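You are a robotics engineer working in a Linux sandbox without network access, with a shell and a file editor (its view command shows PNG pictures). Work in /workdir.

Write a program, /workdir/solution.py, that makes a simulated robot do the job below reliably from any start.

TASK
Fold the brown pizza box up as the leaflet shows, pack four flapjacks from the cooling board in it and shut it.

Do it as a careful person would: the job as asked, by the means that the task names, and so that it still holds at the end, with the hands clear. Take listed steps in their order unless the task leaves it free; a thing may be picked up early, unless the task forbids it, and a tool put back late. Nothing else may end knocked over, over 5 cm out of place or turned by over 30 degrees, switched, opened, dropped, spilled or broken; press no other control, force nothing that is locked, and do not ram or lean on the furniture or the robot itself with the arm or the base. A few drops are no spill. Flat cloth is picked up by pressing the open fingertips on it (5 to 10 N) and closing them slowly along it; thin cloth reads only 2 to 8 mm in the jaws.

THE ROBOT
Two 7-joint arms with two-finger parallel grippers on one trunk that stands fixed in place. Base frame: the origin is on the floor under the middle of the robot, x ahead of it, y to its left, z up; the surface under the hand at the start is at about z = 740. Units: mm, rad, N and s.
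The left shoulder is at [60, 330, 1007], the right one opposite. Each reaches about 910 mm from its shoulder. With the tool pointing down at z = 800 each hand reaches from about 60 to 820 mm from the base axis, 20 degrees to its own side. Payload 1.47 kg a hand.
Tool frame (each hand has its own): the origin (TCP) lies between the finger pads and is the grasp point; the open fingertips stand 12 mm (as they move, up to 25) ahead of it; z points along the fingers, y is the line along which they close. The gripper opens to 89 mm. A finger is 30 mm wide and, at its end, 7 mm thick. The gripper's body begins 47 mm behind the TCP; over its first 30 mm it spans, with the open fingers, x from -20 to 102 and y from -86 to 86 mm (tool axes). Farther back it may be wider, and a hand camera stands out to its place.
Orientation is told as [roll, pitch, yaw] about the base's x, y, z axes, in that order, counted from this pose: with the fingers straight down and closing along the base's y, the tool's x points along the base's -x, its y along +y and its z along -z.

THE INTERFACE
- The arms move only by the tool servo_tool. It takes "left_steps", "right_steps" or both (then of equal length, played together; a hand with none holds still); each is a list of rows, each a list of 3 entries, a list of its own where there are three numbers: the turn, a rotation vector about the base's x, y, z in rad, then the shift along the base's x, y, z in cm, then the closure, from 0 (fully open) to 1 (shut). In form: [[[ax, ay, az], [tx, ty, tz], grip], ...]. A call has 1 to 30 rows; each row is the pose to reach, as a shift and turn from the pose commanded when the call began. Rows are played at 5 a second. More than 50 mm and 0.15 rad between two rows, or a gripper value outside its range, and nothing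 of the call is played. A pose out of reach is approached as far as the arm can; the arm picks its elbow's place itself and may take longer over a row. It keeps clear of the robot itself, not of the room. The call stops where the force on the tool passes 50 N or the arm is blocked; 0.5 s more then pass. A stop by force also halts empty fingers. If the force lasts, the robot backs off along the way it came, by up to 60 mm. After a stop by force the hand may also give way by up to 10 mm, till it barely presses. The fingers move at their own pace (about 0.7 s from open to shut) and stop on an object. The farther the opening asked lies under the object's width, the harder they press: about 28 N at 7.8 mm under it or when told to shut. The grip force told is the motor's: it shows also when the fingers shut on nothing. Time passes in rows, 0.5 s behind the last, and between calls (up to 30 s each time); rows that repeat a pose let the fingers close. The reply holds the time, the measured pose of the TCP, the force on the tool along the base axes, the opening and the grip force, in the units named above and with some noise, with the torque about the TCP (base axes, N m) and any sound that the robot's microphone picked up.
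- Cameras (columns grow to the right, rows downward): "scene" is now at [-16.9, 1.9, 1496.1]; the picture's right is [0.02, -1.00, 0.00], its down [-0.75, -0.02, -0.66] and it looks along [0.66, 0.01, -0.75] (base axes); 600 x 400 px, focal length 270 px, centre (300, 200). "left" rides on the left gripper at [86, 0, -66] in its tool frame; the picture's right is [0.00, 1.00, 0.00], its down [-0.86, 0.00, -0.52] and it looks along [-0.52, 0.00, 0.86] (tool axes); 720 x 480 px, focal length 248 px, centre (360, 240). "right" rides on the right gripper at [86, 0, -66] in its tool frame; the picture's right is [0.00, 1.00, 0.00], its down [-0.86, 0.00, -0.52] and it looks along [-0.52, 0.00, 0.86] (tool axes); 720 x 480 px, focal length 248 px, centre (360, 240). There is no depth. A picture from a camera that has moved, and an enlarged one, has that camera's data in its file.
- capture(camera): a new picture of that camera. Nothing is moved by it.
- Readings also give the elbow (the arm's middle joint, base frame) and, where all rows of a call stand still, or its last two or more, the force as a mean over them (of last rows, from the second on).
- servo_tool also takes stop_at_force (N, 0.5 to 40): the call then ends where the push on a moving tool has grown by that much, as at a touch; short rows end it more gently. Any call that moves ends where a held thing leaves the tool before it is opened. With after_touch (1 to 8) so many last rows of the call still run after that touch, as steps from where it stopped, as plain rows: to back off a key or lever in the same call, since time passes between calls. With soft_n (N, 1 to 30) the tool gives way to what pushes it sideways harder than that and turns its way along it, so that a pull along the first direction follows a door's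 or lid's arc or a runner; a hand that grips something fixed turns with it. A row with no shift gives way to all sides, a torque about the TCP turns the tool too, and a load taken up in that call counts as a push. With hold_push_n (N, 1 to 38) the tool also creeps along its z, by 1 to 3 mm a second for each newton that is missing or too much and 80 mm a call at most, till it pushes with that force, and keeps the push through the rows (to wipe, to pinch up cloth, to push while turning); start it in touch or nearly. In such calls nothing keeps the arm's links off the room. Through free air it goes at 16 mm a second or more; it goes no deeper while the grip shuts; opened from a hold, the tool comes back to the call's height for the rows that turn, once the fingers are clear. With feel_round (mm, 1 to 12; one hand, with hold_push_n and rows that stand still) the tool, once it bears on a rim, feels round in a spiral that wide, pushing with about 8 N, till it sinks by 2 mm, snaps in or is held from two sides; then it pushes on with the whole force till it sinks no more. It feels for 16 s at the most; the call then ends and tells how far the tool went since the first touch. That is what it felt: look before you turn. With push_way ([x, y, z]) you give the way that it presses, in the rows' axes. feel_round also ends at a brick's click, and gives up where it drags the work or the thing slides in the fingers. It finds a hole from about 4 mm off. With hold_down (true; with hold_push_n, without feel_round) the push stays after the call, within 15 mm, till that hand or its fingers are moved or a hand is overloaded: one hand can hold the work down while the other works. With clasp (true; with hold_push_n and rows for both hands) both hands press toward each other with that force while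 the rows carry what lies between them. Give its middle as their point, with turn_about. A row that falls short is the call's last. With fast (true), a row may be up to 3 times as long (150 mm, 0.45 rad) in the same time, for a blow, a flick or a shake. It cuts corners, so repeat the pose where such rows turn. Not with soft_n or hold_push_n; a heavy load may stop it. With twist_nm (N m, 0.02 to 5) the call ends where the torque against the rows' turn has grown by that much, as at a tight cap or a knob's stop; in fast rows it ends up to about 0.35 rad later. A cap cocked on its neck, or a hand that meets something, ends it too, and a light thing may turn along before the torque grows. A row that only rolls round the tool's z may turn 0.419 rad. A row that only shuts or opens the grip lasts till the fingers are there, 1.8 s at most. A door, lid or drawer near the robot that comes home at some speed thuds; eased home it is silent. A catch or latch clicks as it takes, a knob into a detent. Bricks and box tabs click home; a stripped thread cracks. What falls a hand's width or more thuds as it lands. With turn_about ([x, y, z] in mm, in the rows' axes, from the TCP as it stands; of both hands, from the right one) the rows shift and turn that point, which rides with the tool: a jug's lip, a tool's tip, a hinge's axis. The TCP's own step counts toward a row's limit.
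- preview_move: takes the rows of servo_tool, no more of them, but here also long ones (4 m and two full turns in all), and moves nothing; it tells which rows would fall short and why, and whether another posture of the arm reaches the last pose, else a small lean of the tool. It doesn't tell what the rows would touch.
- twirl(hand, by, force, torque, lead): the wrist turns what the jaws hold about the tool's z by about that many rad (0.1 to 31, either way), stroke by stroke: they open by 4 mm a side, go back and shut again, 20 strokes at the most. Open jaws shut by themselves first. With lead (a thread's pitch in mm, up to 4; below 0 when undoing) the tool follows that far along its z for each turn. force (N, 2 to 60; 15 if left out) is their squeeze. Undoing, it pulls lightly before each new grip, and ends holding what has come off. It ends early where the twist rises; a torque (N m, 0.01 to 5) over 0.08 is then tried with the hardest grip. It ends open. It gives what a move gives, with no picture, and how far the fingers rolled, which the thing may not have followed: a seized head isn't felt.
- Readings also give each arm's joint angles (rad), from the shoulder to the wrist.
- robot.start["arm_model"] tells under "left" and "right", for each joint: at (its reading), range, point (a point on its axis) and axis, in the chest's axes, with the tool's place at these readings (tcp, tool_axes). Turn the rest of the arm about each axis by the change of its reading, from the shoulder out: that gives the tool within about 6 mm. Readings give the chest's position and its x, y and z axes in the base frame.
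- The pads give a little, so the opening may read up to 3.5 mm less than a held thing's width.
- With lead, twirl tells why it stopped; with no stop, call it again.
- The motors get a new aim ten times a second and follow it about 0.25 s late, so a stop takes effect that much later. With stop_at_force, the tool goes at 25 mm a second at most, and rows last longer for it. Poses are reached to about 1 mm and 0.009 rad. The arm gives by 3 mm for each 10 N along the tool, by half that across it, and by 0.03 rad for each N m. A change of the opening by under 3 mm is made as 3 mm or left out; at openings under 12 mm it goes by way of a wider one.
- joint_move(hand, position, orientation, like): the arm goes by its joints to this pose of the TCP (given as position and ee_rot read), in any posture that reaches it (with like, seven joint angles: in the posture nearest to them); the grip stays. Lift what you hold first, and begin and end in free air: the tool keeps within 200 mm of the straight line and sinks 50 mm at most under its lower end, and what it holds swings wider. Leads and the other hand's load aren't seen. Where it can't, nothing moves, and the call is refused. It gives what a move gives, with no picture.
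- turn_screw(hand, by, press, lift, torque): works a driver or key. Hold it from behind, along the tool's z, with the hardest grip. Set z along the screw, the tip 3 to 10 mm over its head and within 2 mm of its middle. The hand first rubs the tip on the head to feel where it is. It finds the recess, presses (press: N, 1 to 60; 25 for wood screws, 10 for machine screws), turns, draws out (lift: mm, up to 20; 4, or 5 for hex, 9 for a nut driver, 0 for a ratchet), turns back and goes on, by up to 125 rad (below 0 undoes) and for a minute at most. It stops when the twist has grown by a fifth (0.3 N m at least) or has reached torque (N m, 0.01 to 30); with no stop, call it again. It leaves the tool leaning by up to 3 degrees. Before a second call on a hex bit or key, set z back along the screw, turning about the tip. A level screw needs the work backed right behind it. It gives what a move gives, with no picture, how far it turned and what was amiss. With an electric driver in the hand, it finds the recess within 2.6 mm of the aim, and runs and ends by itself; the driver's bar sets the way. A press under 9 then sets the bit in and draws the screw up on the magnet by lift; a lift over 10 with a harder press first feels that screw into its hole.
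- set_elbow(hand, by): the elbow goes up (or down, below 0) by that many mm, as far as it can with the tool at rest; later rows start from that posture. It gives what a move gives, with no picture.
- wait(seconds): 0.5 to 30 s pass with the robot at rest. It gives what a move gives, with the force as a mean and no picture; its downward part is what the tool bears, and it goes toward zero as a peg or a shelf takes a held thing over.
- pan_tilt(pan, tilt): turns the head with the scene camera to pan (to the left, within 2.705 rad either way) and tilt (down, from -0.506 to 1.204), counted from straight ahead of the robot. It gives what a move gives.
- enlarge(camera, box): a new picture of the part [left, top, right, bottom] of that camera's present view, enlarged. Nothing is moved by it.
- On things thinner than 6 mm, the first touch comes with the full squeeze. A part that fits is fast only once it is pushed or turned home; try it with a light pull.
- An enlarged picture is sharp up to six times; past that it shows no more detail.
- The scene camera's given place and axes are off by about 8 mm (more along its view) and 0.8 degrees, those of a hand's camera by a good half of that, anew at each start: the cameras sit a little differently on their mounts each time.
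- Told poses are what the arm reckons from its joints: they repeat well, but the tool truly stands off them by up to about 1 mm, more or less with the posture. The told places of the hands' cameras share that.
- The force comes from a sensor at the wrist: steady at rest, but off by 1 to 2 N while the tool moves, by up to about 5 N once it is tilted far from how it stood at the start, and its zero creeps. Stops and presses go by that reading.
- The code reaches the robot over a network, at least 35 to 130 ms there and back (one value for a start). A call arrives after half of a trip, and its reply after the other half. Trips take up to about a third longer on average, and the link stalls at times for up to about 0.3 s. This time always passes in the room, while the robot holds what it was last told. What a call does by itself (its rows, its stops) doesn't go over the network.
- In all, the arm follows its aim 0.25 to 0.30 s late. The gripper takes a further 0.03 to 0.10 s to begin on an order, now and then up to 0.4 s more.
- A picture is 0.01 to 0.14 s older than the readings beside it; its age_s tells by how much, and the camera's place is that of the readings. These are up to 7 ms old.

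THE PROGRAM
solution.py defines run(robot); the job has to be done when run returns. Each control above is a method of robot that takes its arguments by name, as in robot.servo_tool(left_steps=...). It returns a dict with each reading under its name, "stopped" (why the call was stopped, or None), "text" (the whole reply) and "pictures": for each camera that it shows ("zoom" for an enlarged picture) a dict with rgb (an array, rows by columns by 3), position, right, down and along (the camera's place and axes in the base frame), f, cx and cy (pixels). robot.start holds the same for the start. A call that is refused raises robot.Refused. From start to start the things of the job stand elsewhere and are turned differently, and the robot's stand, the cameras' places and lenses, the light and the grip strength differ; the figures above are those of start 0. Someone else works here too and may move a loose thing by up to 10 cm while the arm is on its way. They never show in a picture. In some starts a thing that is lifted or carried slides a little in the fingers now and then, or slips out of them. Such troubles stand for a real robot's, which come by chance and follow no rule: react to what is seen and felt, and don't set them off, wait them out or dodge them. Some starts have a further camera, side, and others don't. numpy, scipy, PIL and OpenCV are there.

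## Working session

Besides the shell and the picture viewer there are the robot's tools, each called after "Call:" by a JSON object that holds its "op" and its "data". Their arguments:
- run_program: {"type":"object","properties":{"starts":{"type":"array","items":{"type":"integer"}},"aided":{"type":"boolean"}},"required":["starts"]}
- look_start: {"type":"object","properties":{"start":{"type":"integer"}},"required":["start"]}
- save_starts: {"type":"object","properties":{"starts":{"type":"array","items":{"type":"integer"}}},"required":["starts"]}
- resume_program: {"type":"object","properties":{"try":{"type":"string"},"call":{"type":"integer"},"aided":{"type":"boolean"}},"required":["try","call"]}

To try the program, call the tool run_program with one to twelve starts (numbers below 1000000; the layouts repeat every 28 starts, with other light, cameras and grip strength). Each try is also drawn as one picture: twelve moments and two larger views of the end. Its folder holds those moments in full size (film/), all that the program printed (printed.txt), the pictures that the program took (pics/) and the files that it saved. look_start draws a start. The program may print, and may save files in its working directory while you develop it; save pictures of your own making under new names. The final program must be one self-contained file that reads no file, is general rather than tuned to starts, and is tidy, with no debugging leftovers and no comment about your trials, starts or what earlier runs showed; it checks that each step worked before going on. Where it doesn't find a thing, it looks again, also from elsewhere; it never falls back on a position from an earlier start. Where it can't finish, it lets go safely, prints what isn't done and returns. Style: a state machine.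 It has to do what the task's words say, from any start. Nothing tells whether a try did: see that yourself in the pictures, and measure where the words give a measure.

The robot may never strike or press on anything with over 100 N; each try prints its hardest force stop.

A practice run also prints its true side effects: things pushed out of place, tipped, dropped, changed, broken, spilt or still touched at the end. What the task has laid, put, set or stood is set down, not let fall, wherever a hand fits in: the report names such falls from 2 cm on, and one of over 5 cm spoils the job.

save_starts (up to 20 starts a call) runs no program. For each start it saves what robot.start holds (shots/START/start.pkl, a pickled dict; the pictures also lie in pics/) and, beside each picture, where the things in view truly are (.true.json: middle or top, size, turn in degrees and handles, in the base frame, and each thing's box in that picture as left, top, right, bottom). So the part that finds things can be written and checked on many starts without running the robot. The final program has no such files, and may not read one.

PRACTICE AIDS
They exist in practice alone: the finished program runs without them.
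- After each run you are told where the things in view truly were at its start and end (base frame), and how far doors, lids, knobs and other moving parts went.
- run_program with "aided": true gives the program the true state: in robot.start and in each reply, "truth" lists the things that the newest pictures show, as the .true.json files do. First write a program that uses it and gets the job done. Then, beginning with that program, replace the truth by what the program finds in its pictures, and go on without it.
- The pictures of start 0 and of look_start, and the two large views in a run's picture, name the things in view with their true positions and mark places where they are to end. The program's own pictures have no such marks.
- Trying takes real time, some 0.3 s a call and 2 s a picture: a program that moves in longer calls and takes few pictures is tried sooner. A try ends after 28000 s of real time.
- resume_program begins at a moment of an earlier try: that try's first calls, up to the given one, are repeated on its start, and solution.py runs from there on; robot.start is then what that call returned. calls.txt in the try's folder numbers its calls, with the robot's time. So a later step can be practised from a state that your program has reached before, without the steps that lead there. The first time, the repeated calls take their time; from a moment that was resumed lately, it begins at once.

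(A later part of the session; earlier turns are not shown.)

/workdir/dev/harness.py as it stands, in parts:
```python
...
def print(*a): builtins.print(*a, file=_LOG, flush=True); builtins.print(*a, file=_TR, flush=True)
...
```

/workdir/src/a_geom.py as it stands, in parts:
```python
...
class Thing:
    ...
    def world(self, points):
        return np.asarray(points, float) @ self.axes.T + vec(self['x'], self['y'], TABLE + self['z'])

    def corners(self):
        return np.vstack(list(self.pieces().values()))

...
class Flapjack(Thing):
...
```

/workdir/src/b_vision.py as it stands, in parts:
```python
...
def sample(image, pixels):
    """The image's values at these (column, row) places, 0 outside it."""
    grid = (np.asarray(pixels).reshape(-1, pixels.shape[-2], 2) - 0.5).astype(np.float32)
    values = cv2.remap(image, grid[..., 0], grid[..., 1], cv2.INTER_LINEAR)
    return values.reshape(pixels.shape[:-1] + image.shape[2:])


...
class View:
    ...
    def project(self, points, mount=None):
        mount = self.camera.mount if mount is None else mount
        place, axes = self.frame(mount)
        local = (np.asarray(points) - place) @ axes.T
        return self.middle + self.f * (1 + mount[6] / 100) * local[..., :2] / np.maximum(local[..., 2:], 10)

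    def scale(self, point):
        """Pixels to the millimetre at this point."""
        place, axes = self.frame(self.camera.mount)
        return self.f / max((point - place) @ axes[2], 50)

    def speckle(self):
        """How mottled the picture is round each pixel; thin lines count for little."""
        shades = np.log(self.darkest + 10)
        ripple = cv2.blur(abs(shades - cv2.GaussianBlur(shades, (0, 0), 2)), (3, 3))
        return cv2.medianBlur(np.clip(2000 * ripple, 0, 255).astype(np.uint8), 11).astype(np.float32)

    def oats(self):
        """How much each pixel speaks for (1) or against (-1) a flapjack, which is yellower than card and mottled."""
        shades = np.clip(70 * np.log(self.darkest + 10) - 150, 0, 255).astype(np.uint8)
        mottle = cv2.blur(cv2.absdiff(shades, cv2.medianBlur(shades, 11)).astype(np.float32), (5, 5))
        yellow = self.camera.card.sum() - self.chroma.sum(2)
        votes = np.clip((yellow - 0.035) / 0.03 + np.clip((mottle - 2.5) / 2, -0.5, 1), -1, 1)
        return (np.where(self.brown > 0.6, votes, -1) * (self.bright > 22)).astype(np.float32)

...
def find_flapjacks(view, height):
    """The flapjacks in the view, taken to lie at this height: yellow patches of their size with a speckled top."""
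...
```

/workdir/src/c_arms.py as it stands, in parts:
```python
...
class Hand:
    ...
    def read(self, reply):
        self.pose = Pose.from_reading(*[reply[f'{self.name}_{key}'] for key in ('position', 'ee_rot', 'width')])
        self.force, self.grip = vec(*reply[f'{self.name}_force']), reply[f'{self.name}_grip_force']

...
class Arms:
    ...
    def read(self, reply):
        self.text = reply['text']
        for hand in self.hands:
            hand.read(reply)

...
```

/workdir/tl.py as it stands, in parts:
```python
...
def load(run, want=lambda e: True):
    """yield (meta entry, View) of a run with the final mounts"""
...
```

```bash
cd /workdir; sed -n 346,700p src/e_job.py
```

```text
        hand.go(*[arc(angle) for angle in (4, 8, 12, 15, 15, 11, 7, 4)], arc(3, deeper=-2), arc(2, deeper=-4),
                crease.pose(length + 3, 4), crease.pose(length + 3, 1), crease.pose(u, 1), step=8)
        hand.go(*[arc(a, 3 + min(a, 27), a / 6) for a in np.linspace(4, 70, 14)], step=14, dwell=6)
        hand.go(crease.pose(85, 75, 30), crease.pose(length + 12, 70, 30), step=20)
        self.box = fit_folds([self.see(hand)], self.box.changed(**{'front wall': 30}), ['front wall'])
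        if self.box['front wall'] < 15:
            raise Trouble('the front wall stays flat')
        self.assume(30, 'front wall')

    def roll_front(self):
        """Stand the front wall up, back it with one finger and roll the inner wall over with the other."""
        hand = self.left

        def pose(point, lean, width=0.0):
            return hand.at(self.box, (0, *point), FAR, FRONT, lean, width, BACK)

        def raising(angle, radius):
            return pose(vec(-76.5 - radius * cos(angle) - 7 * sin(angle), 1.5 + radius * sin(angle) - 7 * cos(angle)), 50)

        def rolling(slope):
            along, face = vec(cos(slope), sin(slope)), vec(-sin(slope), cos(slope))
            hinge, radius = (vec(-76.5, 49.6), 30) if slope >= 0 else (vec(-69.6, 49.6), np.interp(slope, [-60, 0], [36, 23]))
            point = hinge + radius * along + 1.5 * face
            span = point - vec(np.interp(slope, [-80, -50], [-79, -83]), np.interp(slope, [-70, 20], [16, 35]))
            lean = min(50, heading(span))
            return pose(point + face * max(0, 7 * sin(slope - lean)), lean, np.linalg.norm(span))

        if self.box['wall top'] < 25:
            hand.go(pose((-195, 60), 45), pose((-185, 24), 50), raising(20, 85))
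            hand.go(*[raising(angle, np.interp(angle, [50, 80], [85, 78])) for angle in range(30, 91, 10)], step=14)
            hand.go(*[rolling(slope) for slope in (90, 75, 60, 45)], step=6, turn=4.5, dwell=1)
        else:
            hand.go(*hand.via(rolling(45).shifted(self.box.axes @ vec(0, -65, 0)), 110))
            hand.go(rolling(45), step=8)
        hand.go(*[rolling(slope) for slope in (30, 15, *range(0, -81, -10))], step=3, turn=3, dwell=1)
        for height in 16, 22, 25:
            hand.go(pose((-73, height), 0), step=5, dwell=5)
            if hand.pose.width < 11.5:
                return
        raise Trouble('the inner wall does not roll over')

    def latch(self):
        """Press the wall top down while the pinch lets the tabs find their slots."""
        left, right = self.left, self.right
        right.lift_off(70)
        right.go(*[right.at(self.box, point, BACK, NEAR, 40) for point in ((70, 20, 100), (70, -73, 85), (66, -73, 63))])
        for force in 10, 22, 32:
            right.press(force)
        clicks = 0
        for width in 14, 18, 22, 26:
            left.go(left.aim.opened(width), dwell=2)
            clicks += self.arms.text.count('click')
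            if clicks >= 2:
                break
        left.go(left.aim.opened(30), dwell=2)
        right.lift_off(50)
        right.go(right.at(self.box, (70, 60, 120), BACK, NEAR, 20, OPEN))
        left.lift_off(70)

    def fold_front(self):
        left = self.left
        self.hover(left, (0, -140), FAR)
        self.hold_down(self.right, (0, 30), 50, 30, lean=30)
        self.locate(left)
        if self.box['front wall'] < 15:
            self.raise_front()
        self.roll_front()
        self.latch()
        self.assume(90, *FOLDS[State.FRONT], 'far side', 'near side', 'far front ear', 'near front ear')
        self.hover(self.right, (0, 20), BACK)
        self.locate(self.right)
        self.check(self.right, 78, 'front wall')
        self.pending = State.RAISE_LID
        return State.ALIGN

    # ---- folding the lid

    def behind(self, point, lean=55):
        """The right hand, shut and leaning back, with its fingertips at this (y, z)."""
        return self.right.at(self.box, (0, *point), FAR, BACK, lean)

    def swing_lid(self, bend):
        """Hold the tray, get a finger under the lid, stand the back wall up and bend the lid forward by this angle."""
        left, right = self.left, self.right
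        self.pinch_front()
        for which, sign in SIDES.items():
            if f'{which} back ear' not in self.folded:
                self.fold_ear(right, sign, 1, 166)
                self.hover(right, (0, 200), BACK, 200)
                self.folded.add(f'{which} back ear')
        end = 143 if self.box['flap'] > 30 else 183
        slope = self.box['back wall']
        reach = lid_point(slope, 0, end)[0]
        self.arms.go({left: [self.on_front_wall(self.box, tilt=12 if slope < 10 else 0)],
                      right: [self.behind((reach + 70, 150), 30), self.behind((reach + 45, 40))]}, turn=6)
        height = max(14, lid_point(slope - 10, 0, end)[1] - 10)
        right.go(self.behind((reach + 35, height)), self.behind((reach - 24, height)), step=20)

        def pushing(back, lid=0):
            return self.behind(lid_point(back, lid, np.interp(back, [20, 80], [end - 23, 122]), 8))

        start = max(20, slope)
        self.arms.go({left: [self.on_front_wall(self.box)], right: [pushing(start)]}, step=10, turn=3)
        right.go(*[pushing(back) for back in np.linspace(start, 90, 5)], pushing(90, bend / 2), pushing(90, bend),
                 step=22, dwell=10)
        right.go(pushing(90, 5), pushing(65, 5), pushing(40), self.behind(lid_point(33, 0, end + 60), 45), step=30)
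        right.go(right.at(self.box, (0, 280, 260), BACK, width=OPEN))
        self.assume(40, 'back wall')
        self.assume(bend / 3, 'lid')
        self.box = fit_folds([self.see(right)], self.box, ['back wall', 'lid'])
        if self.box['back wall'] < 25:
            self.folded -= {'far back ear', 'near back ear'}
            raise Trouble('the back wall does not stay up')
        self.assume(40, 'back wall')

    def raise_lid(self):
        """Crease the back wall up, then lay the lid back on the table, where its wings and flap can be folded."""
        right = self.right
        self.swing_lid(6)

        def pressing(back, radius):
            return self.behind(lid_point(back, 0, radius, -6), 30)

        right.go(*[pressing(*at) for at in ((65, 230), (60, 165), (45, 165), (30, 165), (15, 150), (1, 135))],
                 step=30, dwell=25)
        right.go(pressing(20, 150), pressing(40, 165), step=30)
        self.release_front()
        self.assume(8, 'back wall')
        self.assume(0, 'lid')
        return State.LID_FLAPS

    def hold_lid(self, spot, width, pull, lean=20):
        if self.left.holding:
            self.left.lift_off(60)
            self.assume(6, 'back wall')
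        self.hover(self.right, (0, 260), BACK, 150)
        self.hold_down(self.left, spot, width, 37, self.box.axes @ pull, lean)
        self.assume(0, 'back wall', 'lid')
        self.locate(self.right)

    def fold_lid_flaps(self):
        for which, sign in SIDES.items():
            name = f'{which} wing'
            if name not in self.folded:
                self.hold_lid((-15 * sign, 152), 50, vec(4 * sign, 0, 0))
                self.fold_up(name, (0, 222), BACK, 165, 6)
                self.assume(96, name)
                self.hover(self.right, (70 * sign, 260), BACK)
                self.check(self.right, 80, name)
        if 'flap' not in self.folded:
            self.hold_lid((20, 170), 0, vec(0, 4, 0), 25)
            self.fold_up('flap', (-25, 0), FAR, 120, 5, 45)
            self.assume(68, 'flap')
            self.hover(self.right, (0, 290), FAR)
            self.check(self.right, 50, 'flap')
        if self.left.holding:
            self.left.lift_off(90)
            self.assume(6, 'back wall')
        self.prop_lid()
        return State.PACK

    def prop_lid(self):
        """Leave the lid half raised and creased, ready to be shut."""
        if self.box['back wall'] < 25:
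            self.swing_lid(27)
            self.release_front()

    # ---- packing

    def in_tray(self, jack):
        return all(abs(self.box.local(jack.world((0, 0, 0)))[:2]) < 75)

    def look_into_tray(self):
        """Find the box anew, and return the places in it that flapjacks cover."""
        self.hover(self.left, (0, -10), FRONT)
        view, = self.locate(self.left)
        return covered_floor(view, self.box)

    def outside(self, view, height=BOARD_HEIGHT):
        return [jack for jack in find_flapjacks(view, height) if jack['x'] > self.room.edge and not self.in_tray(jack)]

    def find_loose(self):
        """Look for the flapjacks outside the box: with the head, then from two places with the left hand."""
        left, found = self.left, []
        left.park()
        middle = vec(self.room.edge + 250, self.box['y'] + 280, TABLE)
        for facing in None, 90, -90:
            if facing is None:
                view = self.close_up(self.overview(), middle + vec((-250, 280, 0), (280, -400, 0), (-250, -400, 0)))
            else:
                left.go(self.over(left, middle, facing, 260))
                view = self.see(left)
            found += [jack for jack in self.outside(view) if all(jack.distance(other) > 35 for other in found)]
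            if len(found) + self.packed >= FLAPJACKS:
                break
        if not found:
            raise Trouble('no more flapjacks are found')
        return sorted(found, key=lambda jack: math.dist((jack['x'], jack['y']), left.shoulder[:2]))

    def approach(self, jack, others):
        """Bring the open fingers down astride the flapjack, watching it on the way.

        Returns the grasp, or None if it lies otherwise than thought, and the flapjacks then seen, nearest first.
        """
        left = self.left
        grasp = min((Grasp(left, jack, quarter) for quarter in range(4)), key=lambda g: g.cost(others))
        if grasp.lean == math.inf:
            return None, []
        left.go(*left.via(left.within_reach(grasp.over(jack, 85)), 100))
        for height, period, shift, turn in (85, 180, 14, 20), (34, 90, 5, 8):
            left.go(left.within_reach(grasp.over(jack, height)), step=20)
            seen = sorted(self.outside(self.see(left), jack['z']), key=jack.distance)
            if not seen:
                return None, [jack, *others] if height < 50 else []
            before, (jack, *others) = jack, seen
            jack = jack.changed(yaw=before['yaw'] + wrap(jack['yaw'] - before['yaw'], period))
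            if jack.distance(before) > shift or abs(jack['yaw'] - before['yaw']) > turn:
                return None, seen
        left.go(grasp.over(jack, 24), grasp.over(jack, -jack['z'] - 4), step=2.5, stop_at_force=3)
        ground = left.pose.tip()[2] - grasp.over(jack, 0).tip()[2] + jack['z']
        if abs(ground - jack['z']) > 5:
            left.go(left.aim.shifted(UP * 30), step=15)
            return None, [jack.changed(z=0.0 if ground < 5 else BOARD_HEIGHT), *others]
        return grasp, [jack, *others]

    def pick(self, loose):
        """Take one of the loose flapjacks up gently, the last if it is there, strike it off and return the grasp."""
        left, seen = self.left, []
        for _ in range(10):
            if not seen:
                loose[:] = loose or self.find_loose()
                seen = [loose.pop(), *loose]
            grasp, seen = self.approach(seen[0], seen[1:])
            if not grasp:
                continue
            left.go(left.aim._replace(tcp=left.pose.tcp + 3 * UP))
            if left.grip_gently(grasp.span):
                left.go(left.within_reach(left.aim.shifted(UP * 28)), step=10)
                loose[:] = [jack for jack in loose if jack.distance(seen[0]) > 30]
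                return grasp
            left.go(left.aim.opened(grasp.span + 16), dwell=2)
        raise Trouble('the fingers do not get hold of a flapjack')

    def put(self, grasp, spot):
        """Carry the flapjack low over the table to the front of the tray, then over its wall, and set it down.

        Returns how high over the tray's floor it came to rest.
        """
        left, (x, y) = self.left, spot

        def pose(x, y, height):
            return left.at(self.box, (x, y, height + 1 + 15 * sin(grasp.lean)), FRONT, BACK, grasp.lean, left.aim.width)

        gate = pose(x, -135, 38)
        corner = gate.shifted(vec(0, max(0, left.aim.tcp[1] - gate.tcp[1]), 0))
        corner = corner.shifted(vec(np.clip(left.aim.tcp[0] - gate.tcp[0], 0, 80), 0, 0))
        left.go(corner, gate, step=35)
        seen, outlines = fit([self.close_up(self.overview(), self.box.corners())], self.box)
        if not agree(outlines) or np.linalg.norm(seen.world((0, 0, 0)) - self.box.world((0, 0, 0))) > 10:
            raise Trouble('the box is not where it was')
        if left.grip < 0.5:
            raise Trouble('the flapjack has slipped out')
        left.go(pose(x, -115, 64), step=35)
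        for share in 1, 0.6, 0.2:
            left.go(pose(share * x, share * y, 64), step=35)
            if not left.go(pose(share * x, share * y, 14), step=5, stop_at_force=3):
                left.go(pose(share * x, share * y, CARD - 4), step=1.5, stop_at_force=3)
            height = left.pose.tip()[2] - pose(x, y, CARD).tip()[2]
            if height < 30:
                left.loaded = False
                left.go(left.aim.opened(grasp.span + 6), dwell=2)
                left.go(left.aim.shifted(-60 * left.aim.axes[:, 2]), step=20)
                return height
        raise Trouble('the flapjack does not go into the tray')

    def pack(self):
        self.right.park()
        covered, loose = self.look_into_tray(), []
        self.packed = max(self.packed, round(len(covered) / ONE_FLAPJACK))
        while self.packed < FLAPJACKS:
            grasp = self.pick(loose)
            stacked = self.put(grasp, free_spot(covered, grasp.span)) > 12
            before, covered = covered, self.look_into_tray()
            if len(covered) - len(before) < ONE_FLAPJACK / 4 and not stacked:
                raise Trouble('the flapjack does not show in the tray')
            self.packed += 1
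        return State.SHUT

    # ---- shutting

    def straddling(self, point, lean):
        """The right hand, open, with its outer pad at this (y, z) behind the back wall."""
        return self.right.at(self.box, (0, *point), FAR, BACK, lean, OPEN, BACK)

    def closing(self, lid):
        """The right hand backing the back wall with one finger while the other holds the lid at this angle."""
        pad = vec(79.5, 38)
        clear = (pad - lid_point(90, 0, 0)) @ vec(cos(lid), sin(lid)) - CARD / 2
        return self.straddling(pad, math.degrees(math.acos(clear / OPEN)) - lid)

    def guiding(self, point):
        """The left hand, shut and leaning forward, with the back of its fingertips at this (y, z)."""
        return self.left.at(self.box, (0, point[0] - 7 * cos(55), point[1] - 7 * sin(55)), FAR, FRONT, 55)

    def close_lid(self):
        """Bring the lid down with the right hand while the left stops the tray and guides the flap in."""
        left, right = self.left, self.right
        self.prop_lid()
        self.hover(left, (0, -60), FRONT, 150)
        self.locate(left)
        stop = [self.guiding((-90, 42)), self.guiding((-79, 42))]
        left.go(self.guiding((-110, 90)), *stop, step=25)
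        right.go(*right.via(self.straddling((290, 60), 55), 150), self.straddling((230, 45), 65))
        right.go(self.straddling((79.5, 38), 65), self.closing(68), step=15, turn=4, dwell=1)
        left.go(self.guiding((-105, 50)), self.guiding(flap_point(68, 65, 33, 14)), step=15)
        left.go(*[self.guiding(flap_point(68, flap, 33)) for flap in (70, 80, 90, 100, 108)], step=6, dwell=1)
        for lid, flap, radius in (73, 103, 26), (79, 99, 15):
            self.arms.go({left: [self.guiding(flap_point(lid, flap, radius))], right: [self.closing(lid)]},
                         step=5, turn=2.3, dwell=1)
        left.go(self.guiding((-95, 66)), *stop, step=15)
        right.go(self.closing(93), turn=2, dwell=20)
        right.go(*[right.aim.shifted(self.box.axes @ by) for by in ((0, 10, 10), (0, 30, 100))], step=10)
        left.go(self.guiding((-115, 60)), self.guiding((-130, 130)), step=25)
        self.assume(90, 'back wall', 'lid', 'flap')

    def shut(self):
        if not self.is_shut():
            self.close_lid()
            for hand in self.arms.hands:
                hand.park()
            self.review()
        if not self.is_shut():
            raise Trouble('the lid springs open again')
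        return State.DONE


def run(robot):
    Job(robot).run()
```

```bash
cd /workdir; cat lg.sh; cat dev/harness.py; ls runs/070_start18; ./lg.sh 070_start18 60 | cut -c1-220
```

```text
#!/bin/bash
# lg.sh RUN [n] [pattern to drop]
grep -v "^ *File\|^ *\^\|^ *~\|Traceback\|^ *return\|^ *if \|^ *state\|^ *job\|^$\|^SystemExit" /workdir/runs/$1/log.txt | grep -v "${3:-zzzz}" | sed 's/ tilt 0//; s/staged\///; s/; the commanded pose is now the measured one//' | cut -c1-${W:-150} | tail -${2:-30}

# ================= dev harness
import builtins, pickle, json, base64, traceback, time, zlib
np.set_printoptions(precision=1, suppress=True, linewidth=200)
_LOG = open('log.txt', 'w'); _TR = open('trace.txt', 'w')
def print(*a): builtins.print(*a, file=_LOG, flush=True); builtins.print(*a, file=_TR, flush=True)
def short(n): return n.replace('brown pizza box', '').strip().replace('right', 'near').replace('left', 'far').replace('lid wing', 'wing').replace('lid flap', 'flap') or 'box'
class Spy:
    def __init__(s, robot, n=0):
        s.r = robot; s.start = robot.start; s.n = n; s.Refused = robot.Refused; s.t = robot.start.get('time_s', 0); s.parts = {}; s.jacks = []; s.fresh = {}; s.meta = []
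    def __getattr__(s, name):
        f = getattr(s.r, name)
        def call(**kw):
            r = f(**kw); s.n += 1; s.t = r.get('time_s', s.t)
            j = s.__dict__.get('job')
            where = [x.name for x in traceback.extract_stack()[:-1] if x.name not in ('go', 'play', 'call', 'run', 'logged', '<listcomp>', '<module>', '_run_code', '_run_module_code', 'run_path', '_run_module_as_main')][-3:]
            if r.get('truth') is not None and r.get('pictures'):
                s.fresh = {short(t['name']): t for t in r['truth'] if t['name'] != 'flapjack'}; s.parts.update(s.fresh)
                s.jacks = [t for t in r['truth'] if t['name'] == 'flapjack']
            if r.get('pictures') and name in ('capture', 'enlarge'):
                s.meta.append(dict(n=s.n, cam=kw['camera'], kind=list(r['pictures'])[0], truth=r.get('truth'), box=dict(j.box.values), state=str(getattr(j, 'state', '')), where=where,
                                   mounts={k: c.mount.tolist() for k, c in (('scene', j.head), ('left', j.left.camera), ('right', j.right.camera))}))
                json.dump(s.meta, open('meta.json', 'w'), default=float)
            elif 'left_position' in r:
                out = [f'  {s.n} t={s.t:.0f}', '/'.join(where)]
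                for h in ('left', 'right'):
                    p = Pose.from_reading(*[r[f'{h}_{k}'] for k in ('position', 'ee_rot', 'width')])
                    out += [h[0].upper() + ('*' if f'{h}_steps' in kw else ' '), j.box.local(p.tip()), 'w%.1f g%.0f' % (p.width, r[h + '_grip_force']), 'F', vec(*r[h + '_force']) @ j.box.axes]
                builtins.print(*out, file=_TR, flush=True)
            x = ' | '.join(l for l in r['text'].split('\n') if l.startswith(('heard', 'stopped')) or 'out of reach' in l or 'click' in l or 'thud' in l)
            if x and 'changed by' not in x: print('   !', s.n, '/'.join(where), x[:230])
            return r
        return call
    def vs(s, box, tag=''):
        t = s.fresh.get('box'); out = [f'#{s.n} t={s.t:.0f}', tag, '(%.0f %.0f %.1f)' % (box['x'], box['y'], box['yaw'] % 360)]
        if t: out.append('err (%.1f %.1f %.1f) tilt %s' % (box['x'] - t['centre'][0], box['y'] - t['centre'][1], wrap(box['yaw'] - t['yaw']), t['tilt']))
        out += ['%s %.0f/%.0f' % (''.join(w[0] for w in k.split()[:-1]) + k.split()[-1], box[k], v['now']) for k, v in s.fresh.items() if 'now' in v and (abs(v['now'] - box[k]) > 2.5)]
        print(*out)
SNAPS = {}
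def snapshot(job, spy, tag):
    d = dict(n=spy.n, box=job.box.values, cams=[dict(c.__dict__) for c in (job.head, job.left.camera, job.right.camera)],
             room=job.room and dict(edge=job.room.edge, distance=np.round(job.room.distance).astype(np.int16)), aims=[tuple(h.aim) for h in job.arms.hands], place=job.place.values, pending=job.pending.name, holding=[h.holding for h in job.arms.hands],
             extra={k: v for k, v in job.__dict__.items() if isinstance(v, (int, float, str, Counter, set))})
    SNAPS[tag] = (spy.n, base64.b64encode(zlib.compress(pickle.dumps(d))).decode())
    json.dump(SNAPS, open('snaps.json', 'w'))
def restore(job, spy, blob):
    d = pickle.loads(zlib.decompress(base64.b64decode(blob)))
    spy.n = d['n']; job.box = Box(**d['box']); job.__dict__.update(d['extra'])
    for c, v in zip((job.head, job.left.camera, job.right.camera), d['cams']): c.__dict__.update(v)
    job.room = Room.__new__(Room); job.room.edge = d['room']['edge']; job.room.distance = d['room']['distance'].astype(np.float32)
    for h, a, k in zip(job.arms.hands, d['aims'], d['holding']): h.aim = Pose(*a); h.holding = k
    job.place = Box(**d['place']); job.pending = State[d['pending']]; job.troubles = 0
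def watch(job, spy, *names):
    for name in names:
        def logged(*a, _f=getattr(job, name), _n=name, **k):
            try: return _f(*a, **k)
            finally: spy.vs(job.box, traceback.extract_stack()[-2].name + ':' + _n)
        setattr(job, name, logged)
def resumed(robot, n=None, **box):
    spy = Spy(robot); job = spy.job = Job(spy); restore(job, spy, SNAP[1])
    if n:
        spy.n = n
        for h in job.arms.hands: h.aim = h.pose
    job.box = job.box.changed(**box)
    return spy, job
def angles(spy, cam, tag, *names):
    spy.capture(camera=cam); t = spy.fresh.get('box', {})
    print('     ', tag, {n: v['now'] for n, v in spy.fresh.items() if 'now' in v and (not names or n in names)}, t.get('centre'), t.get('yaw'), t.get('tilt'))
SNAP = None
calls.txt
film
film.png
log.txt
meta.json
pics
printed.txt
snaps.json
solution.py
trace.txt
  #462 jacks (-121 29 -89) of 4
  #464 jacks (-84 -46 78) of 4
  #467 jacks of 4
  #470 jacks (-86 -45 67) of 4
  #473 jacks of 4
While packing the four flapjacks: the fingers do not get hold of a flapjack.
== recover: 474 t=769
#485 t=790 recover:review (554 -47 180.2) err (-0.5 0.9 0.2) wtop 90/81 nwing 96/99 lid 11/8 iwall 90/98
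== pack:: 486 t=792
#489 t=798 look_into_tray:locate (553 -48 180.1) err (-0.6 0.2 0.1) wtop 90/81 iwall 90/98 nwing 96/99
  cover 2.04 true [(array([-31., -27.,  12.]), 90, 0), (array([-31.,  32.,  12.]), 90, 0)]
  #492 jacks (-121 34 -90) of 4
  #494 jacks (-86 -51 66) (26 -72 -88) of 4
  #497 jacks of 4
  #500 jacks of 4
  #503 jacks of 4
  #506 jacks of 4
  #508 jacks (-84 -46 78) of 4
  #510 jacks (2 2 -66) (3 0 0) of 4
  #513 jacks (-15 8 8) of 4
  #516 jacks (-0 0 1) (-1 -1 -0) of 4
  #519 jacks of 4
  #522 jacks (1 2 0) (-0 2 0) of 4
  #525 jacks of 4
  #528 jacks of 4
  #531 jacks (-121 34 89) of 4
  #533 jacks (-82 -44 83) of 4
  #536 jacks of 4
While packing the four flapjacks: the fingers do not get hold of a flapjack.
== recover:: 537 t=871
#548 t=895 recover:review (554 -47 180.3) err (0.0 1.1 0.3) wtop 90/81 iwall 90/98 nwing 96/99 lid 13/7
== pack::: 549 t=897
#552 t=903 look_into_tray:locate (553 -48 180.1) err (-0.7 -0.0 0.1) wtop 90/81 iwall 90/98 nwing 96/99
  cover 1.97 true [(array([-31., -27.,  12.]), 90, 0), (array([-31.,  32.,  12.]), 90, 0)]
  #555 jacks of 4
  #557 jacks (-84 -48 73) of 4
  #559 jacks (5 2 24) (2 1 2) of 4
  #562 jacks (-10 8 -6) of 4
  #565 jacks (0 0 0) (-2 -0 2) of 4
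  #567 jacks (1 1 0) of 4
  #572 jacks (0 -0 2) (-1 -1 -1) of 4
  #574 jacks (1 0 1) of 4
  #579 jacks (0 -1 1) (-2 -1 0) of 4
  #581 jacks (1 1 0) of 4
  #586 jacks (0 0 0) (-1 -1 -1) of 4
  #588 jacks (1 1 0) of 4
  #593 jacks (0 0 0) (-1 -1 0) of 4
  #595 jacks (0 0 1) of 4
  #600 jacks (0 -0 2) (-0 -1 0) of 4
  #602 jacks (0 0 -0) of 4
  #607 jacks (0 0 1) (-2 0 2) of 4
  #609 jacks (1 1 0) of 4
  #614 jacks (0 0 2) (48 20 -20) (-1 -1 0) of 4
  #616 jacks (0 0 0) of 4
  #621 jacks (0 -0 0) (-2 0 2) of 4
  #623 jacks (0 1 0) of 4
While packing the four flapjacks: the fingers do not get hold of a flapjack.
== recover::: 626 t=994
#627 t=994 end (553 -48 180.1) err (-0.7 -0.0 0.1) wtop 90/81 iwall 90/98 nwing 96/99
{'flap': 68.3, 'lid': 6.7, 'near wing': 98.8, 'far wing': 95.7, 'back wall': 33.0, 'near back ear': 90.1, 'far back ear': 90.6, 'near side': 89.0, 'fa
```

```bash
cd /workdir; cat ev.py tl.py t11*.py | head -120; grep -n "jacks\|cover\|While\|== " runs/070_start18/log.txt | sed -n 1,60p | cut -c1-160
```

```text
exec(open('tl.py').read())
ims=[]
for a in sys.argv[1:]:
    run,n=a.split('/')
    for e,v in load(run,lambda e:e['n']==int(n)):
        ev=np.dstack([np.clip(v.evidence,0,1),np.clip(-v.evidence,0,1),v.floor*1.0])*255
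        ims.append(np.vstack([cv2.resize(v.rgb,(480,320)),cv2.resize(ev.astype(np.uint8),(480,320))]))
        print(a,v.camera.card.round(2).tolist(),v.camera.table.round(2).tolist())
Image.fromarray(np.hstack(ims)).save('/tmp/m.png')
import zlib,base64,json,glob,os,sys,pickle,time
for f in sorted(glob.glob('/workdir/src/[a-d]*.py')): exec(open(f).read())
from PIL import Image
np.set_printoptions(precision=1, suppress=True, linewidth=200)
def pic(path):
    p=json.load(open(path[:-4]+'.json')); p['rgb']=np.asarray(Image.open(path).convert('RGB')); return p
def short(n): return n.replace('brown pizza box', '').strip().replace('right', 'near').replace('left', 'far').replace('lid wing', 'wing').replace('lid flap', 'flap') or 'box'
def load(run, want=lambda e: True):
    """yield (meta entry, View) of a run with the final mounts"""
    m=json.load(open(f'/workdir/runs/{run}/meta.json'))
    files=sorted([f for f in glob.glob(f'/workdir/runs/{run}/pics/*.png') if not os.path.basename(f).startswith('000_')],key=lambda f:int(os.path.basename(f).split('_')[0]))
    files=files[-len(m):]
    cams={k:Camera(1,1) for k in ('scene','left','right')}
    for k in cams: cams[k].mount=np.array(m[-1]['mounts'][k])
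    if any(e['state']!='survey' and e['state']!='SURVEY' for e in m):
        sv=[(e,View(cams[e['cam']],pic(f))) for e,f in zip(m,files) if e['state'] in('survey','SURVEY')][:8]
        if sv:
            for c in cams.values(): c.settle_colours([v for e,v in sv],truebox(sv[0][0]))
    try: edge=pickle.loads(zlib.decompress(base64.b64decode(list(json.load(open(f'/workdir/runs/{run}/snaps.json')).values())[0][1])))['room']['edge']
    except Exception: edge=0
    for e,f in zip(m,files):
        assert f.endswith(e['kind']+'.png'),(f,e['kind'])
        if want(e) or cams[e['cam']].card is None:
            p=pic(f); v=View(cams[e['cam']],p,edge); v.rgb=p['rgb']; v.file=f
            if want(e): yield e,v
def truebox(e):
    t={short(x['name']):x for x in e['truth']}
    if 'box' not in t: return None
    b=Box(**{**e['box'],**dict(x=t['box']['centre'][0],y=t['box']['centre'][1],yaw=t['box']['yaw']),**{k:v['now'] for k,v in t.items() if 'now' in v}})
    L=b.changed(x=0,y=0,yaw=0).pieces(); K=[k for k in t if k in L and 'now' in t[k]]
    if len(K)>=5:
        mid=lambda k:(PANELS[k].outline.min(0)+PANELS[k].outline.max(0))/2
        def centre(k):
            o=np.c_[PANELS[k].outline,np.ones(len(PANELS[k].outline))]; A=np.linalg.lstsq(o,(L[k][:len(o)]+L[k][len(o):])/2,rcond=None)[0]; return (np.r_[mid(k),1]@A)[:2]
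        P=np.array([centre(k) for k in K]+[(0,0)]); Q=np.array([t[k]['centre'][:2] for k in K]+[t['box']['centre'][:2]]); p=(P-P.mean(0))@[1,1j]; q=(Q-Q.mean(0))@[1,1j]
        z=(q*p.conj()).sum(); z/=abs(z); o=Q.mean(0)@[1,1j]-z*(P.mean(0)@[1,1j]); b=b.changed(x=o.real,y=o.imag,yaw=np.degrees(np.angle(z)))
    b.known=[k for k in t if 'now' in t[k]]
    return b
# flapjack detection on all hand/zoom pictures: t11.py runs...   (cache of views in /tmp)
exec(open('tl.py').read())
from multiprocessing import Pool
def one(run):
    out=[]
    for e,v in load(run,lambda e:e['kind']!='scene' and (e['state'] in('survey','pack') ) and not 'put' in e['where'] and 'look_into_tray' not in e['where']):
        T=[Flapjack(x=t['centre'][0],y=t['centre'][1],z=10,yaw=t['yaw']) for t in e['truth'] if t['name']=='flapjack' and t['centre'][2]>755]
        box=Box(**e['box'])
        found=[j for j in find_flapjacks(v,10) if j['x']>330 and not all(abs(box.local(j.world((0,0,0)))[:2])<75)]
        for j in T:
            px=v.project(j.world([[(u,w,18) for u in range(-26,27,2)] for w in range(-21,22,2)]))
            if sample(v.darkest,px).min()<15: continue
            d=min(found,key=j.distance) if found else None
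            ok=d is not None and d.distance(j)<15
            out.append((run,e['n'],e['state'],e['cam'],v.scale(j.world((0,0,18))),ok,d.distance(j) if ok else 0,abs(wrap(d['yaw']-j['yaw'],180)) if ok else 0))
        for d in found:
            if all(d.distance(j)>15 for j in T): out.append((run,e['n'],e['state'],e['cam'],-1,False,d['x'],d['y']))
    return out
R=sum(Pool(2).map(one,sys.argv[1:]),[])
for cam,lo,hi in(('scene',0,9),('hand',0,.55),('hand',.55,.8),('hand',.8,1.1),('hand',1.1,1.8),('hand',1.8,9)):
    S=[r for r in R if (r[3]=='scene')==(cam=='scene') and lo<=r[4]<hi]; K=[r for r in S if r[5]]
    if K: print(cam,lo,len(K),'/',len(S),'err',np.percentile([r[6] for r in K],[50,90,100]),'yaw',np.percentile([r[7] for r in K],[50,90,100]))
print('missed',dict(Counter((r[0],r[1]) for r in R if r[4]>.8 and not r[5])))
print('false',[(r[0],r[1],round(r[6]),round(r[7])) for r in R if r[4]<0])
1:== survey 1 t=1
2:== align 25 t=40
11:== fold_sides 58 t=68
18:== fold_ears 104 t=151
24:== fold_front 136 t=222
30:== align: 164 t=279
33:== raise_lid 177 t=298
36:== fold_lid_flaps 196 t=343
48:== pack 280 t=504
50:  cover 0.00 true []
51:  #286 jacks (-1 0 0) (1 2 6) (-1 1 -1) (1 -2 -1) of 4
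52:  #289 jacks (5 0 1) (2 1 -0) (-1 0 -0) of 4
53:  #291 jacks (2 2 -2) (1 1 -2) of 4
54:  #294 jacks (5 0 -0) (2 2 -0) (2 0 1) (0 -0 0) of 4
55:  #296 jacks (3 2 -6) (0 0 0) of 4
56:  #301 jacks (6 0 0) (2 2 2) (1 0 -2) (-0 -0 0) of 4
57:  #303 jacks (3 4 -5) (0 0 0) of 4
58:  #308 jacks (4 0 2) (2 3 3) (1 0 -1) (0 0 0) of 4
59:  #310 jacks (4 6 -10) (1 1 0) of 4
60:  #315 jacks (6 0 2) (2 2 2) (0 -1 0) (1 0 -2) of 4
61:  #317 jacks (3 2 -2) (0 0 0) of 4
62:  #322 jacks (5 0 3) (2 2 1) (2 0 0) (0 -0 1) of 4
63:  #324 jacks (4 4 -4) (0 1 0) of 4
64:  #329 jacks (5 0 3) (2 2 1) (1 0 -1) (-0 -1 1) of 4
65:  #331 jacks (2 2 -0) (0 0 -0) of 4
66:  #336 jacks (4 0 0) (2 2 0) (2 1 -2) (0 -0 2) of 4
67:  #338 jacks (3 2 -4) (0 0 0) of 4
68:  #343 jacks (4 0 0) (2 2 4) (2 0 0) (0 0 0) of 4
69:  #345 jacks (3 2 -4) (0 0 0) of 4
70:  #350 jacks (4 0 -2) (2 2 2) (2 1 -2) (0 0 0) of 4
71:  #352 jacks (4 2 -4) (0 0 0) of 4
72:While packing the four flapjacks: the fingers do not get hold of a flapjack.
73:== recover 355 t=590
74:#366 t=610 recover:review (554 -47 180.1) err (-0.2 1.2 0.1) tilt 0 wtop 90/81 nwing 96/99 lid 10/8 iwall 90/98
75:== pack: 367 t=612
77:  cover 0.15 true []
78:  #373 jacks (-0 0 4) (0 0 1) (-127 -370 -62) of 4
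79:  #375 jacks (-222 -426 -71) (-163 -403 -46) of 4
80:  #378 jacks of 4
81:  #381 jacks of 4
82:  #384 jacks (-154 -270 -61) (0 0 2) of 4
83:  #386 jacks (1 2 0) of 4
86:  cover 1.07 true [(array([-31., -27.,  12.]), 90, 0)]
87:  #405 jacks (0 0 0) of 4
88:  #407 jacks (1 2 -0) of 4
91:  cover 2.00 true [(array([-31., -27.,  12.]), 90, 0), (array([-31.,  32.,  12.]), 90, 0)]
92:  #426 jacks of 4
93:  #429 jacks (-121 31 88) of 4
94:  #431 jacks (-84 -46 83) of 4
95:  #434 jacks of 4
96:  #437 jacks of 4
97:  #440 jacks (-122 29 -90) of 4
98:  #442 jacks (-84 -47 76) of 4
99:  #445 jacks of 4
100:  #448 jacks of 4
101:  #451 jacks (-120 34 -90) of 4
102:  #453 jacks (-84 -47 78) of 4
103:  #456 jacks of 4
104:  #459 jacks of 4
105:  #462 jacks (-121 29 -89) of 4
```

```bash
cd /workdir; cat > pv.py <<'E'
# pv.py run/call ... : pictures with oats evidence and detections -> /tmp/m.png
exec(open('tl.py').read())
ims=[]
for a in sys.argv[1:]:
    run,n=a.split('/')
    for e,v in load(run,lambda e:e['n']==int(n)):
        im=v.rgb.copy(); o=v.oats()
        for j in find_flapjacks(v,10):
            cv2.polylines(im,[cv2.convexHull(v.project(j.corners()).astype(np.int32))],True,(255,0,0),1)
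            print(a,'found',round(j['x']),round(j['y']),round(j['yaw']))
        print(a,'true',[(np.round(t['centre']).tolist(),t['yaw']) for t in e['truth'] if t['name']=='flapjack'])
        ev=np.dstack([np.clip(o,0,1),np.clip(o,0,1),np.clip(-o,0,1)*.4])*255
        ims.append(np.vstack([cv2.resize(im,(570,380)),cv2.resize(ev.astype(np.uint8),(570,380))]))
Image.fromarray(np.hstack(ims)).save('/tmp/m.png')
E
python3 pv.py 070_start18/373 070_start18/429 070_start18/431
```

```text
070_start18/373 found 590 377 66
070_start18/373 found 669 360 57
070_start18/373 found 463 7 1
070_start18/373 true [([773.0, 277.0, 759.0], -121.0), ([723.0, 301.0, 759.0], -114.0), ([590.0, 377.0, 759.0], -117.0), ([669.0, 360.0, 759.0], -124.0)]
070_start18/429 found 463 10 -2
070_start18/429 true [([584.0, -21.0, 752.0], -90.0), ([584.0, -80.0, 752.0], -90.0), ([723.0, 301.0, 759.0], -114.0), ([773.0, 277.0, 759.0], -121.0)]
070_start18/431 found 500 -126 -7
070_start18/431 true [([584.0, -21.0, 752.0], -90.0), ([584.0, -80.0, 752.0], -90.0), ([723.0, 301.0, 759.0], -114.0), ([773.0, 277.0, 759.0], -121.0)]
```

View /tmp/m.png

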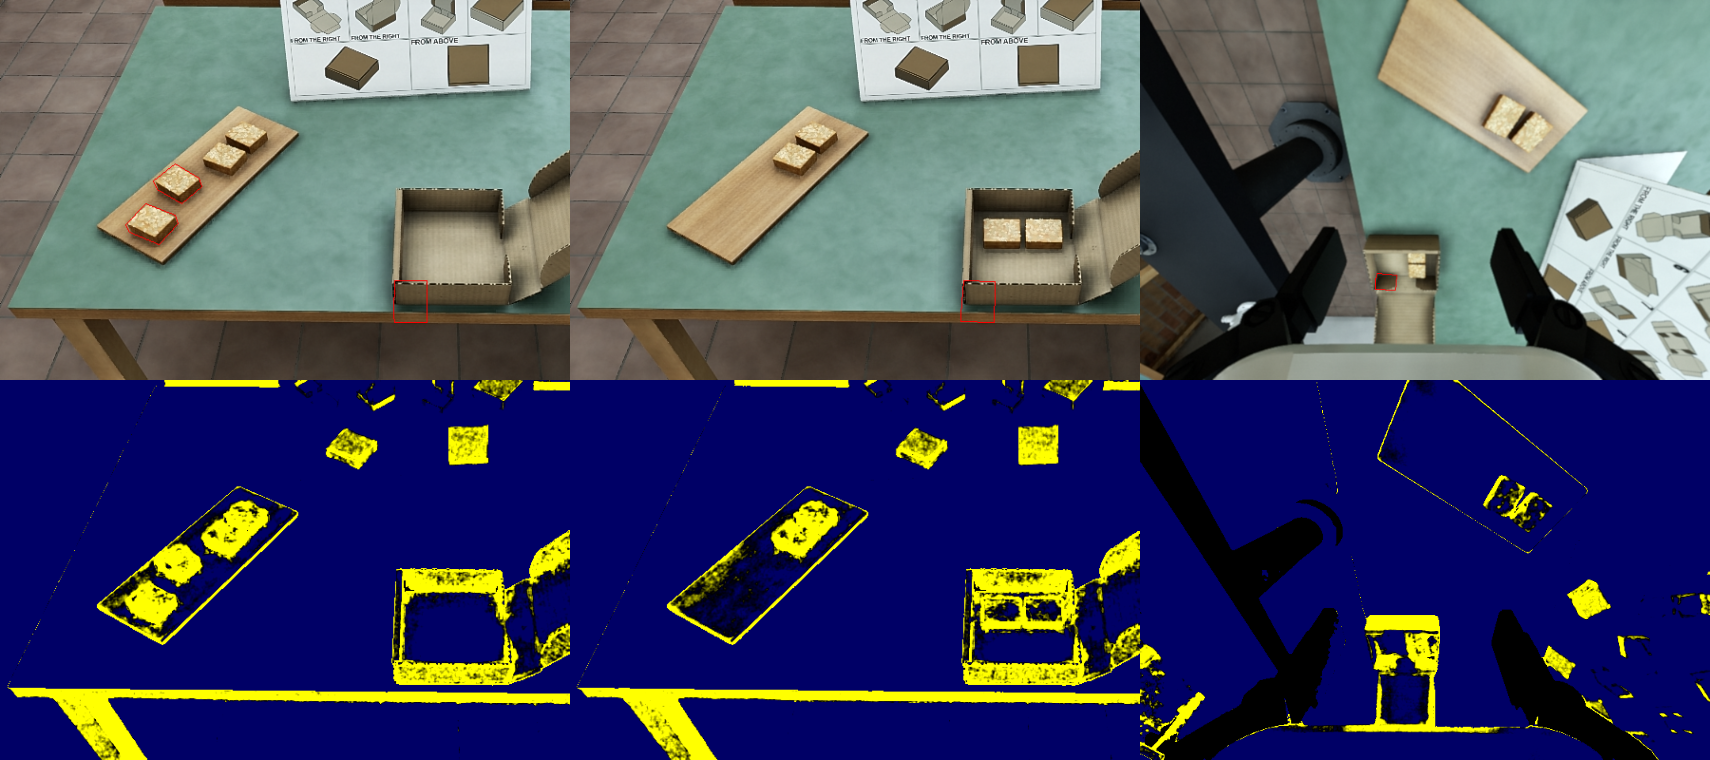

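```bash
cd /workdir; nproc; ls -d runs/06[5-9]_* runs/070_* | xargs -n1 basename | tr '\n' ' '; time python3 t11.py $(ls -d runs/070_* | xargs -n1 basename) 2>&1 | cut -c1-1500
```

```text
2
065_start0 065_start19 065_start2 065_start3 065_start8 066_start0 066_start19 066_start2 066_start3 066_start8 067_start0 068_start0 068_start17 068_start19 068_start2 068_start3 068_start8 069_start12 069_start17 069_start19 069_start2 069_start24 069_start3 069_start6 069_start8 070_start1 070_start12 070_start17 070_start18 070_start19 070_start22 070_start24 070_start26 070_start3 070_start5 070_start6 070_start7 scene 0 59 / 78 err [ 2.   3.7 10.2] yaw [ 1.   4.5 41.5]
hand 0 18 / 44 err [ 3.4  5.9 13.1] yaw [ 6.8 72.9 89. ]
hand 0.55 26 / 50 err [ 2.1  5.4 13.9] yaw [ 3.5 69.  89.5]
hand 0.8 22 / 37 err [2.  2.5 3.2] yaw [1.  4.4 9. ]
hand 1.1 273 / 285 err [ 1.8  3.2 13.5] yaw [0.5 1.9 5.5]
hand 1.8 103 / 103 err [2.7 3.6 6.1] yaw [0.5 1.9 8. ]
missed {('070_start12', 12): 1, ('070_start18', 375): 3, ('070_start18', 384): 1, ('070_start18', 386): 1, ('070_start18', 405): 1, ('070_start18', 431): 1, ('070_start18', 442): 1, ('070_start18', 453): 1, ('070_start18', 464): 1, ('070_start18', 494): 1, ('070_start18', 508): 1, ('070_start18', 513): 2, ('070_start18', 519): 2, ('070_start18', 525): 2, ('070_start18', 533): 2, ('070_start18', 557): 1, ('070_start18', 562): 1, ('070_start19', 309): 1, ('070_start19', 311): 1, ('070_start24', 263): 1, ('070_start3', 410): 1}
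false [('070_start17', 8, 756, 194), ('070_start17', 530, 606, -188), ('070_start18', 8, 582, 328), ('070_start18', 8, 660, 325), ('070_start18', 8, 796, 270), ('070_start18', 10, 580, 336), ('070_start18', 10, 714, 271), ('070_start18', 21, 593, 362), ('070_start18', 21, 658, 325), ('070_start18', 21, 712, 285), ('070_start18', 373, 463, 7), ('070_start18', 375, 501, -126), ('070_start18', 375, 610, -127), ('070_start18', 384, 569, 31), ('070_start18', 429, 463, 10), ('070_start18', 431, 500, -126), ('070_start18', 440, 462, 8), ('070_start18', 442, 500, -126), ('070_start18', 451, 464, 12), ('070_start18', 453, 500, -127), ('070_start18', 462, 463, 8), ('070_start18', 464, 500, -126), ('070_start18', 470, 497, -125), ('070_start18', 492, 463, 12), ('070_start18', 494, 498, -131), ('070_start18', 494, 612, -160), ('070_start18', 508, 500, -124), ('070_start18', 513, 710, 310), ('070_start18', 531, 463, 12), ('070_start18', 533, 502, -124), ('070_start18', 557, 500, -128), ('070_start18', 614, 632, -1), ('070_start19', 8, 794, 162), ('070_start19', 306, 459, -133), ('070_start19', 356, 740, 169), ('070_start5', 8, 769, 214), ('070_start7', 8, 648, 118), ('070_start7', 10, 686, 198)]
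real	0m50.779s
user	1m34.960s
sys	0m1.481s
```

```bash
cd /workdir; python3 pv.py 070_start18/375 070_start18/384 070_start18/519
```

```text
070_start18/375 found 501 -126 -5
070_start18/375 found 610 -127 7
070_start18/375 true [([773.0, 277.0, 759.0], -121.0), ([723.0, 301.0, 759.0], -114.0), ([590.0, 377.0, 759.0], -117.0), ([669.0, 360.0, 759.0], -124.0)]
070_start18/384 found 569 31 5
070_start18/384 found 670 360 58
070_start18/384 true [([773.0, 277.0, 759.0], -121.0), ([723.0, 301.0, 759.0], -114.0), ([590.0, 377.0, 759.0], -117.0), ([669.0, 360.0, 759.0], -124.0)]
070_start18/519 true [([584.0, -21.0, 752.0], -90.0), ([584.0, -80.0, 752.0], -90.0), ([723.0, 301.0, 759.0], -114.0), ([773.0, 277.0, 759.0], -121.0)]
```

View /tmp/m.png

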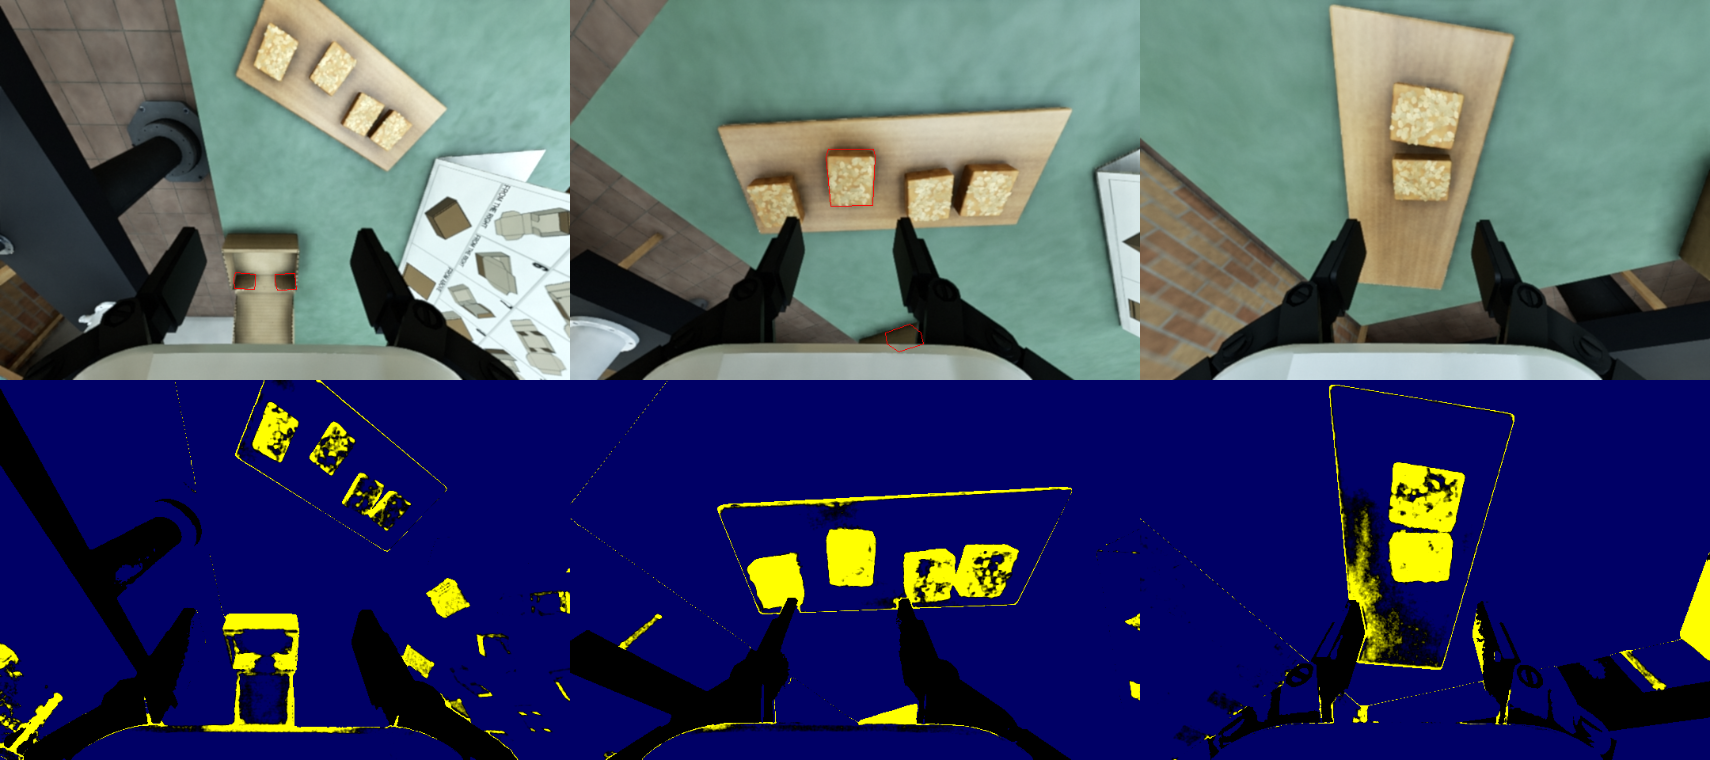

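```bash
cd /workdir; cat > t14.py <<'E'
# cache pack/survey views with flapjack truth for fast detector experiments
exec(open('tl.py').read())
from multiprocessing import Pool
def one(run):
    out=[]
    try:
      for e,v in load(run,lambda e:e['kind']!='scene' and (e['state'] in('survey','pack') ) and not 'put' in e['where'] and 'look_into_tray' not in e['where']):
        T=[Flapjack(x=t['centre'][0],y=t['centre'][1],z=t['centre'][2]-749,yaw=t['yaw']) for t in e['truth'] if t['name']=='flapjack' and t['centre'][2]>755]
        green=np.median(v.bright[v.evidence<-0.5]); sp=v.speckle()
        for j in T:
            px=v.project(j.world([[(u,w,18) for u in range(-20,21,4)] for w in range(-15,16,3)]))
            top=sample(v.darkest,px)
            if top.min()<15: continue
            out.append((run,e['n'],e['cam'],v.scale(j.world((0,0,18))),np.median(sample(v.bright,px))/green,np.median(abs(np.diff(top))),np.median(sample(sp,px))))
    except Exception as x: print(run,repr(x))
    return out
R=sum(Pool(2).map(one,sys.argv[1:]),[])
for cam,lo,hi in(('scene',0,9),('hand',0,.55),('hand',.55,.8),('hand',.8,1.1),('hand',1.1,1.8),('hand',1.8,9)):
    S=[r for r in R if (r[2]=='scene')==(cam=='scene') and lo<=r[3]<hi]
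    np.set_printoptions(precision=2)
    print(cam,lo,len(S),*[np.percentile([r[k] for r in S],[0,2,10,50,100]) for k in (4,5,6)])
print(sorted([(round(float(r[4]),2),r[0],r[1]) for r in R])[:12])
E
time python3 t14.py $(ls -d runs/070_* runs/069_* runs/068_* | xargs -n1 basename) 2>&1 | cut -c1-600
```

```text
scene 0 119 [1.35 1.38 1.39 1.56 1.75] [ 6.74  7.23  8.48 11.01 14.3 ] [ 84.19  89.07 105.05 137.44 200.18]
hand 0 97 [0.98 1.02 1.25 1.56 1.92] [0.34 0.36 1.11 4.39 9.21] [  4.    13.72  49.4  123.59 255.  ]
hand 0.55 99 [1.05 1.17 1.38 1.55 1.86] [ 0.42  0.97  5.15  7.83 16.59] [  4.    37.64  58.65 108.31 210.55]
hand 0.8 77 [0.27 1.31 1.4  1.54 2.02] [ 1.48  1.75  6.74 11.83 20.68] [  9.    30.55  59.55 113.93 156.69]
hand 1.1 393 [0.92 0.97 1.22 1.42 1.91] [ 1.6   9.28 10.92 13.74 21.4 ] [  3.    62.84  77.19  90.96 147.81]
hand 1.8 169 [0.94 0.95 1.03 1.21 1.7 ] [ 8.71  9.87 10.88 13.2  22.37] [ 69.12  76.65  79.1   89.78 150.19]
[(0.27, '070_start6', 277), (0.92, '070_start19', 332), (0.94, '068_start19', 306), (0.94, '070_start18', 386), (0.94, '070_start18', 574), (0.94, '070_start18', 609), (0.94, '070_start18', 616), (0.95, '068_start2', 284), (0.95, '070_start18', 581), (0.95, '070_start18', 588), (0.95, '070_start18', 595), (0.95, '070_start18', 623)]
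real	0m19.063s
user	0m33.073s
sys	0m2.335s
```

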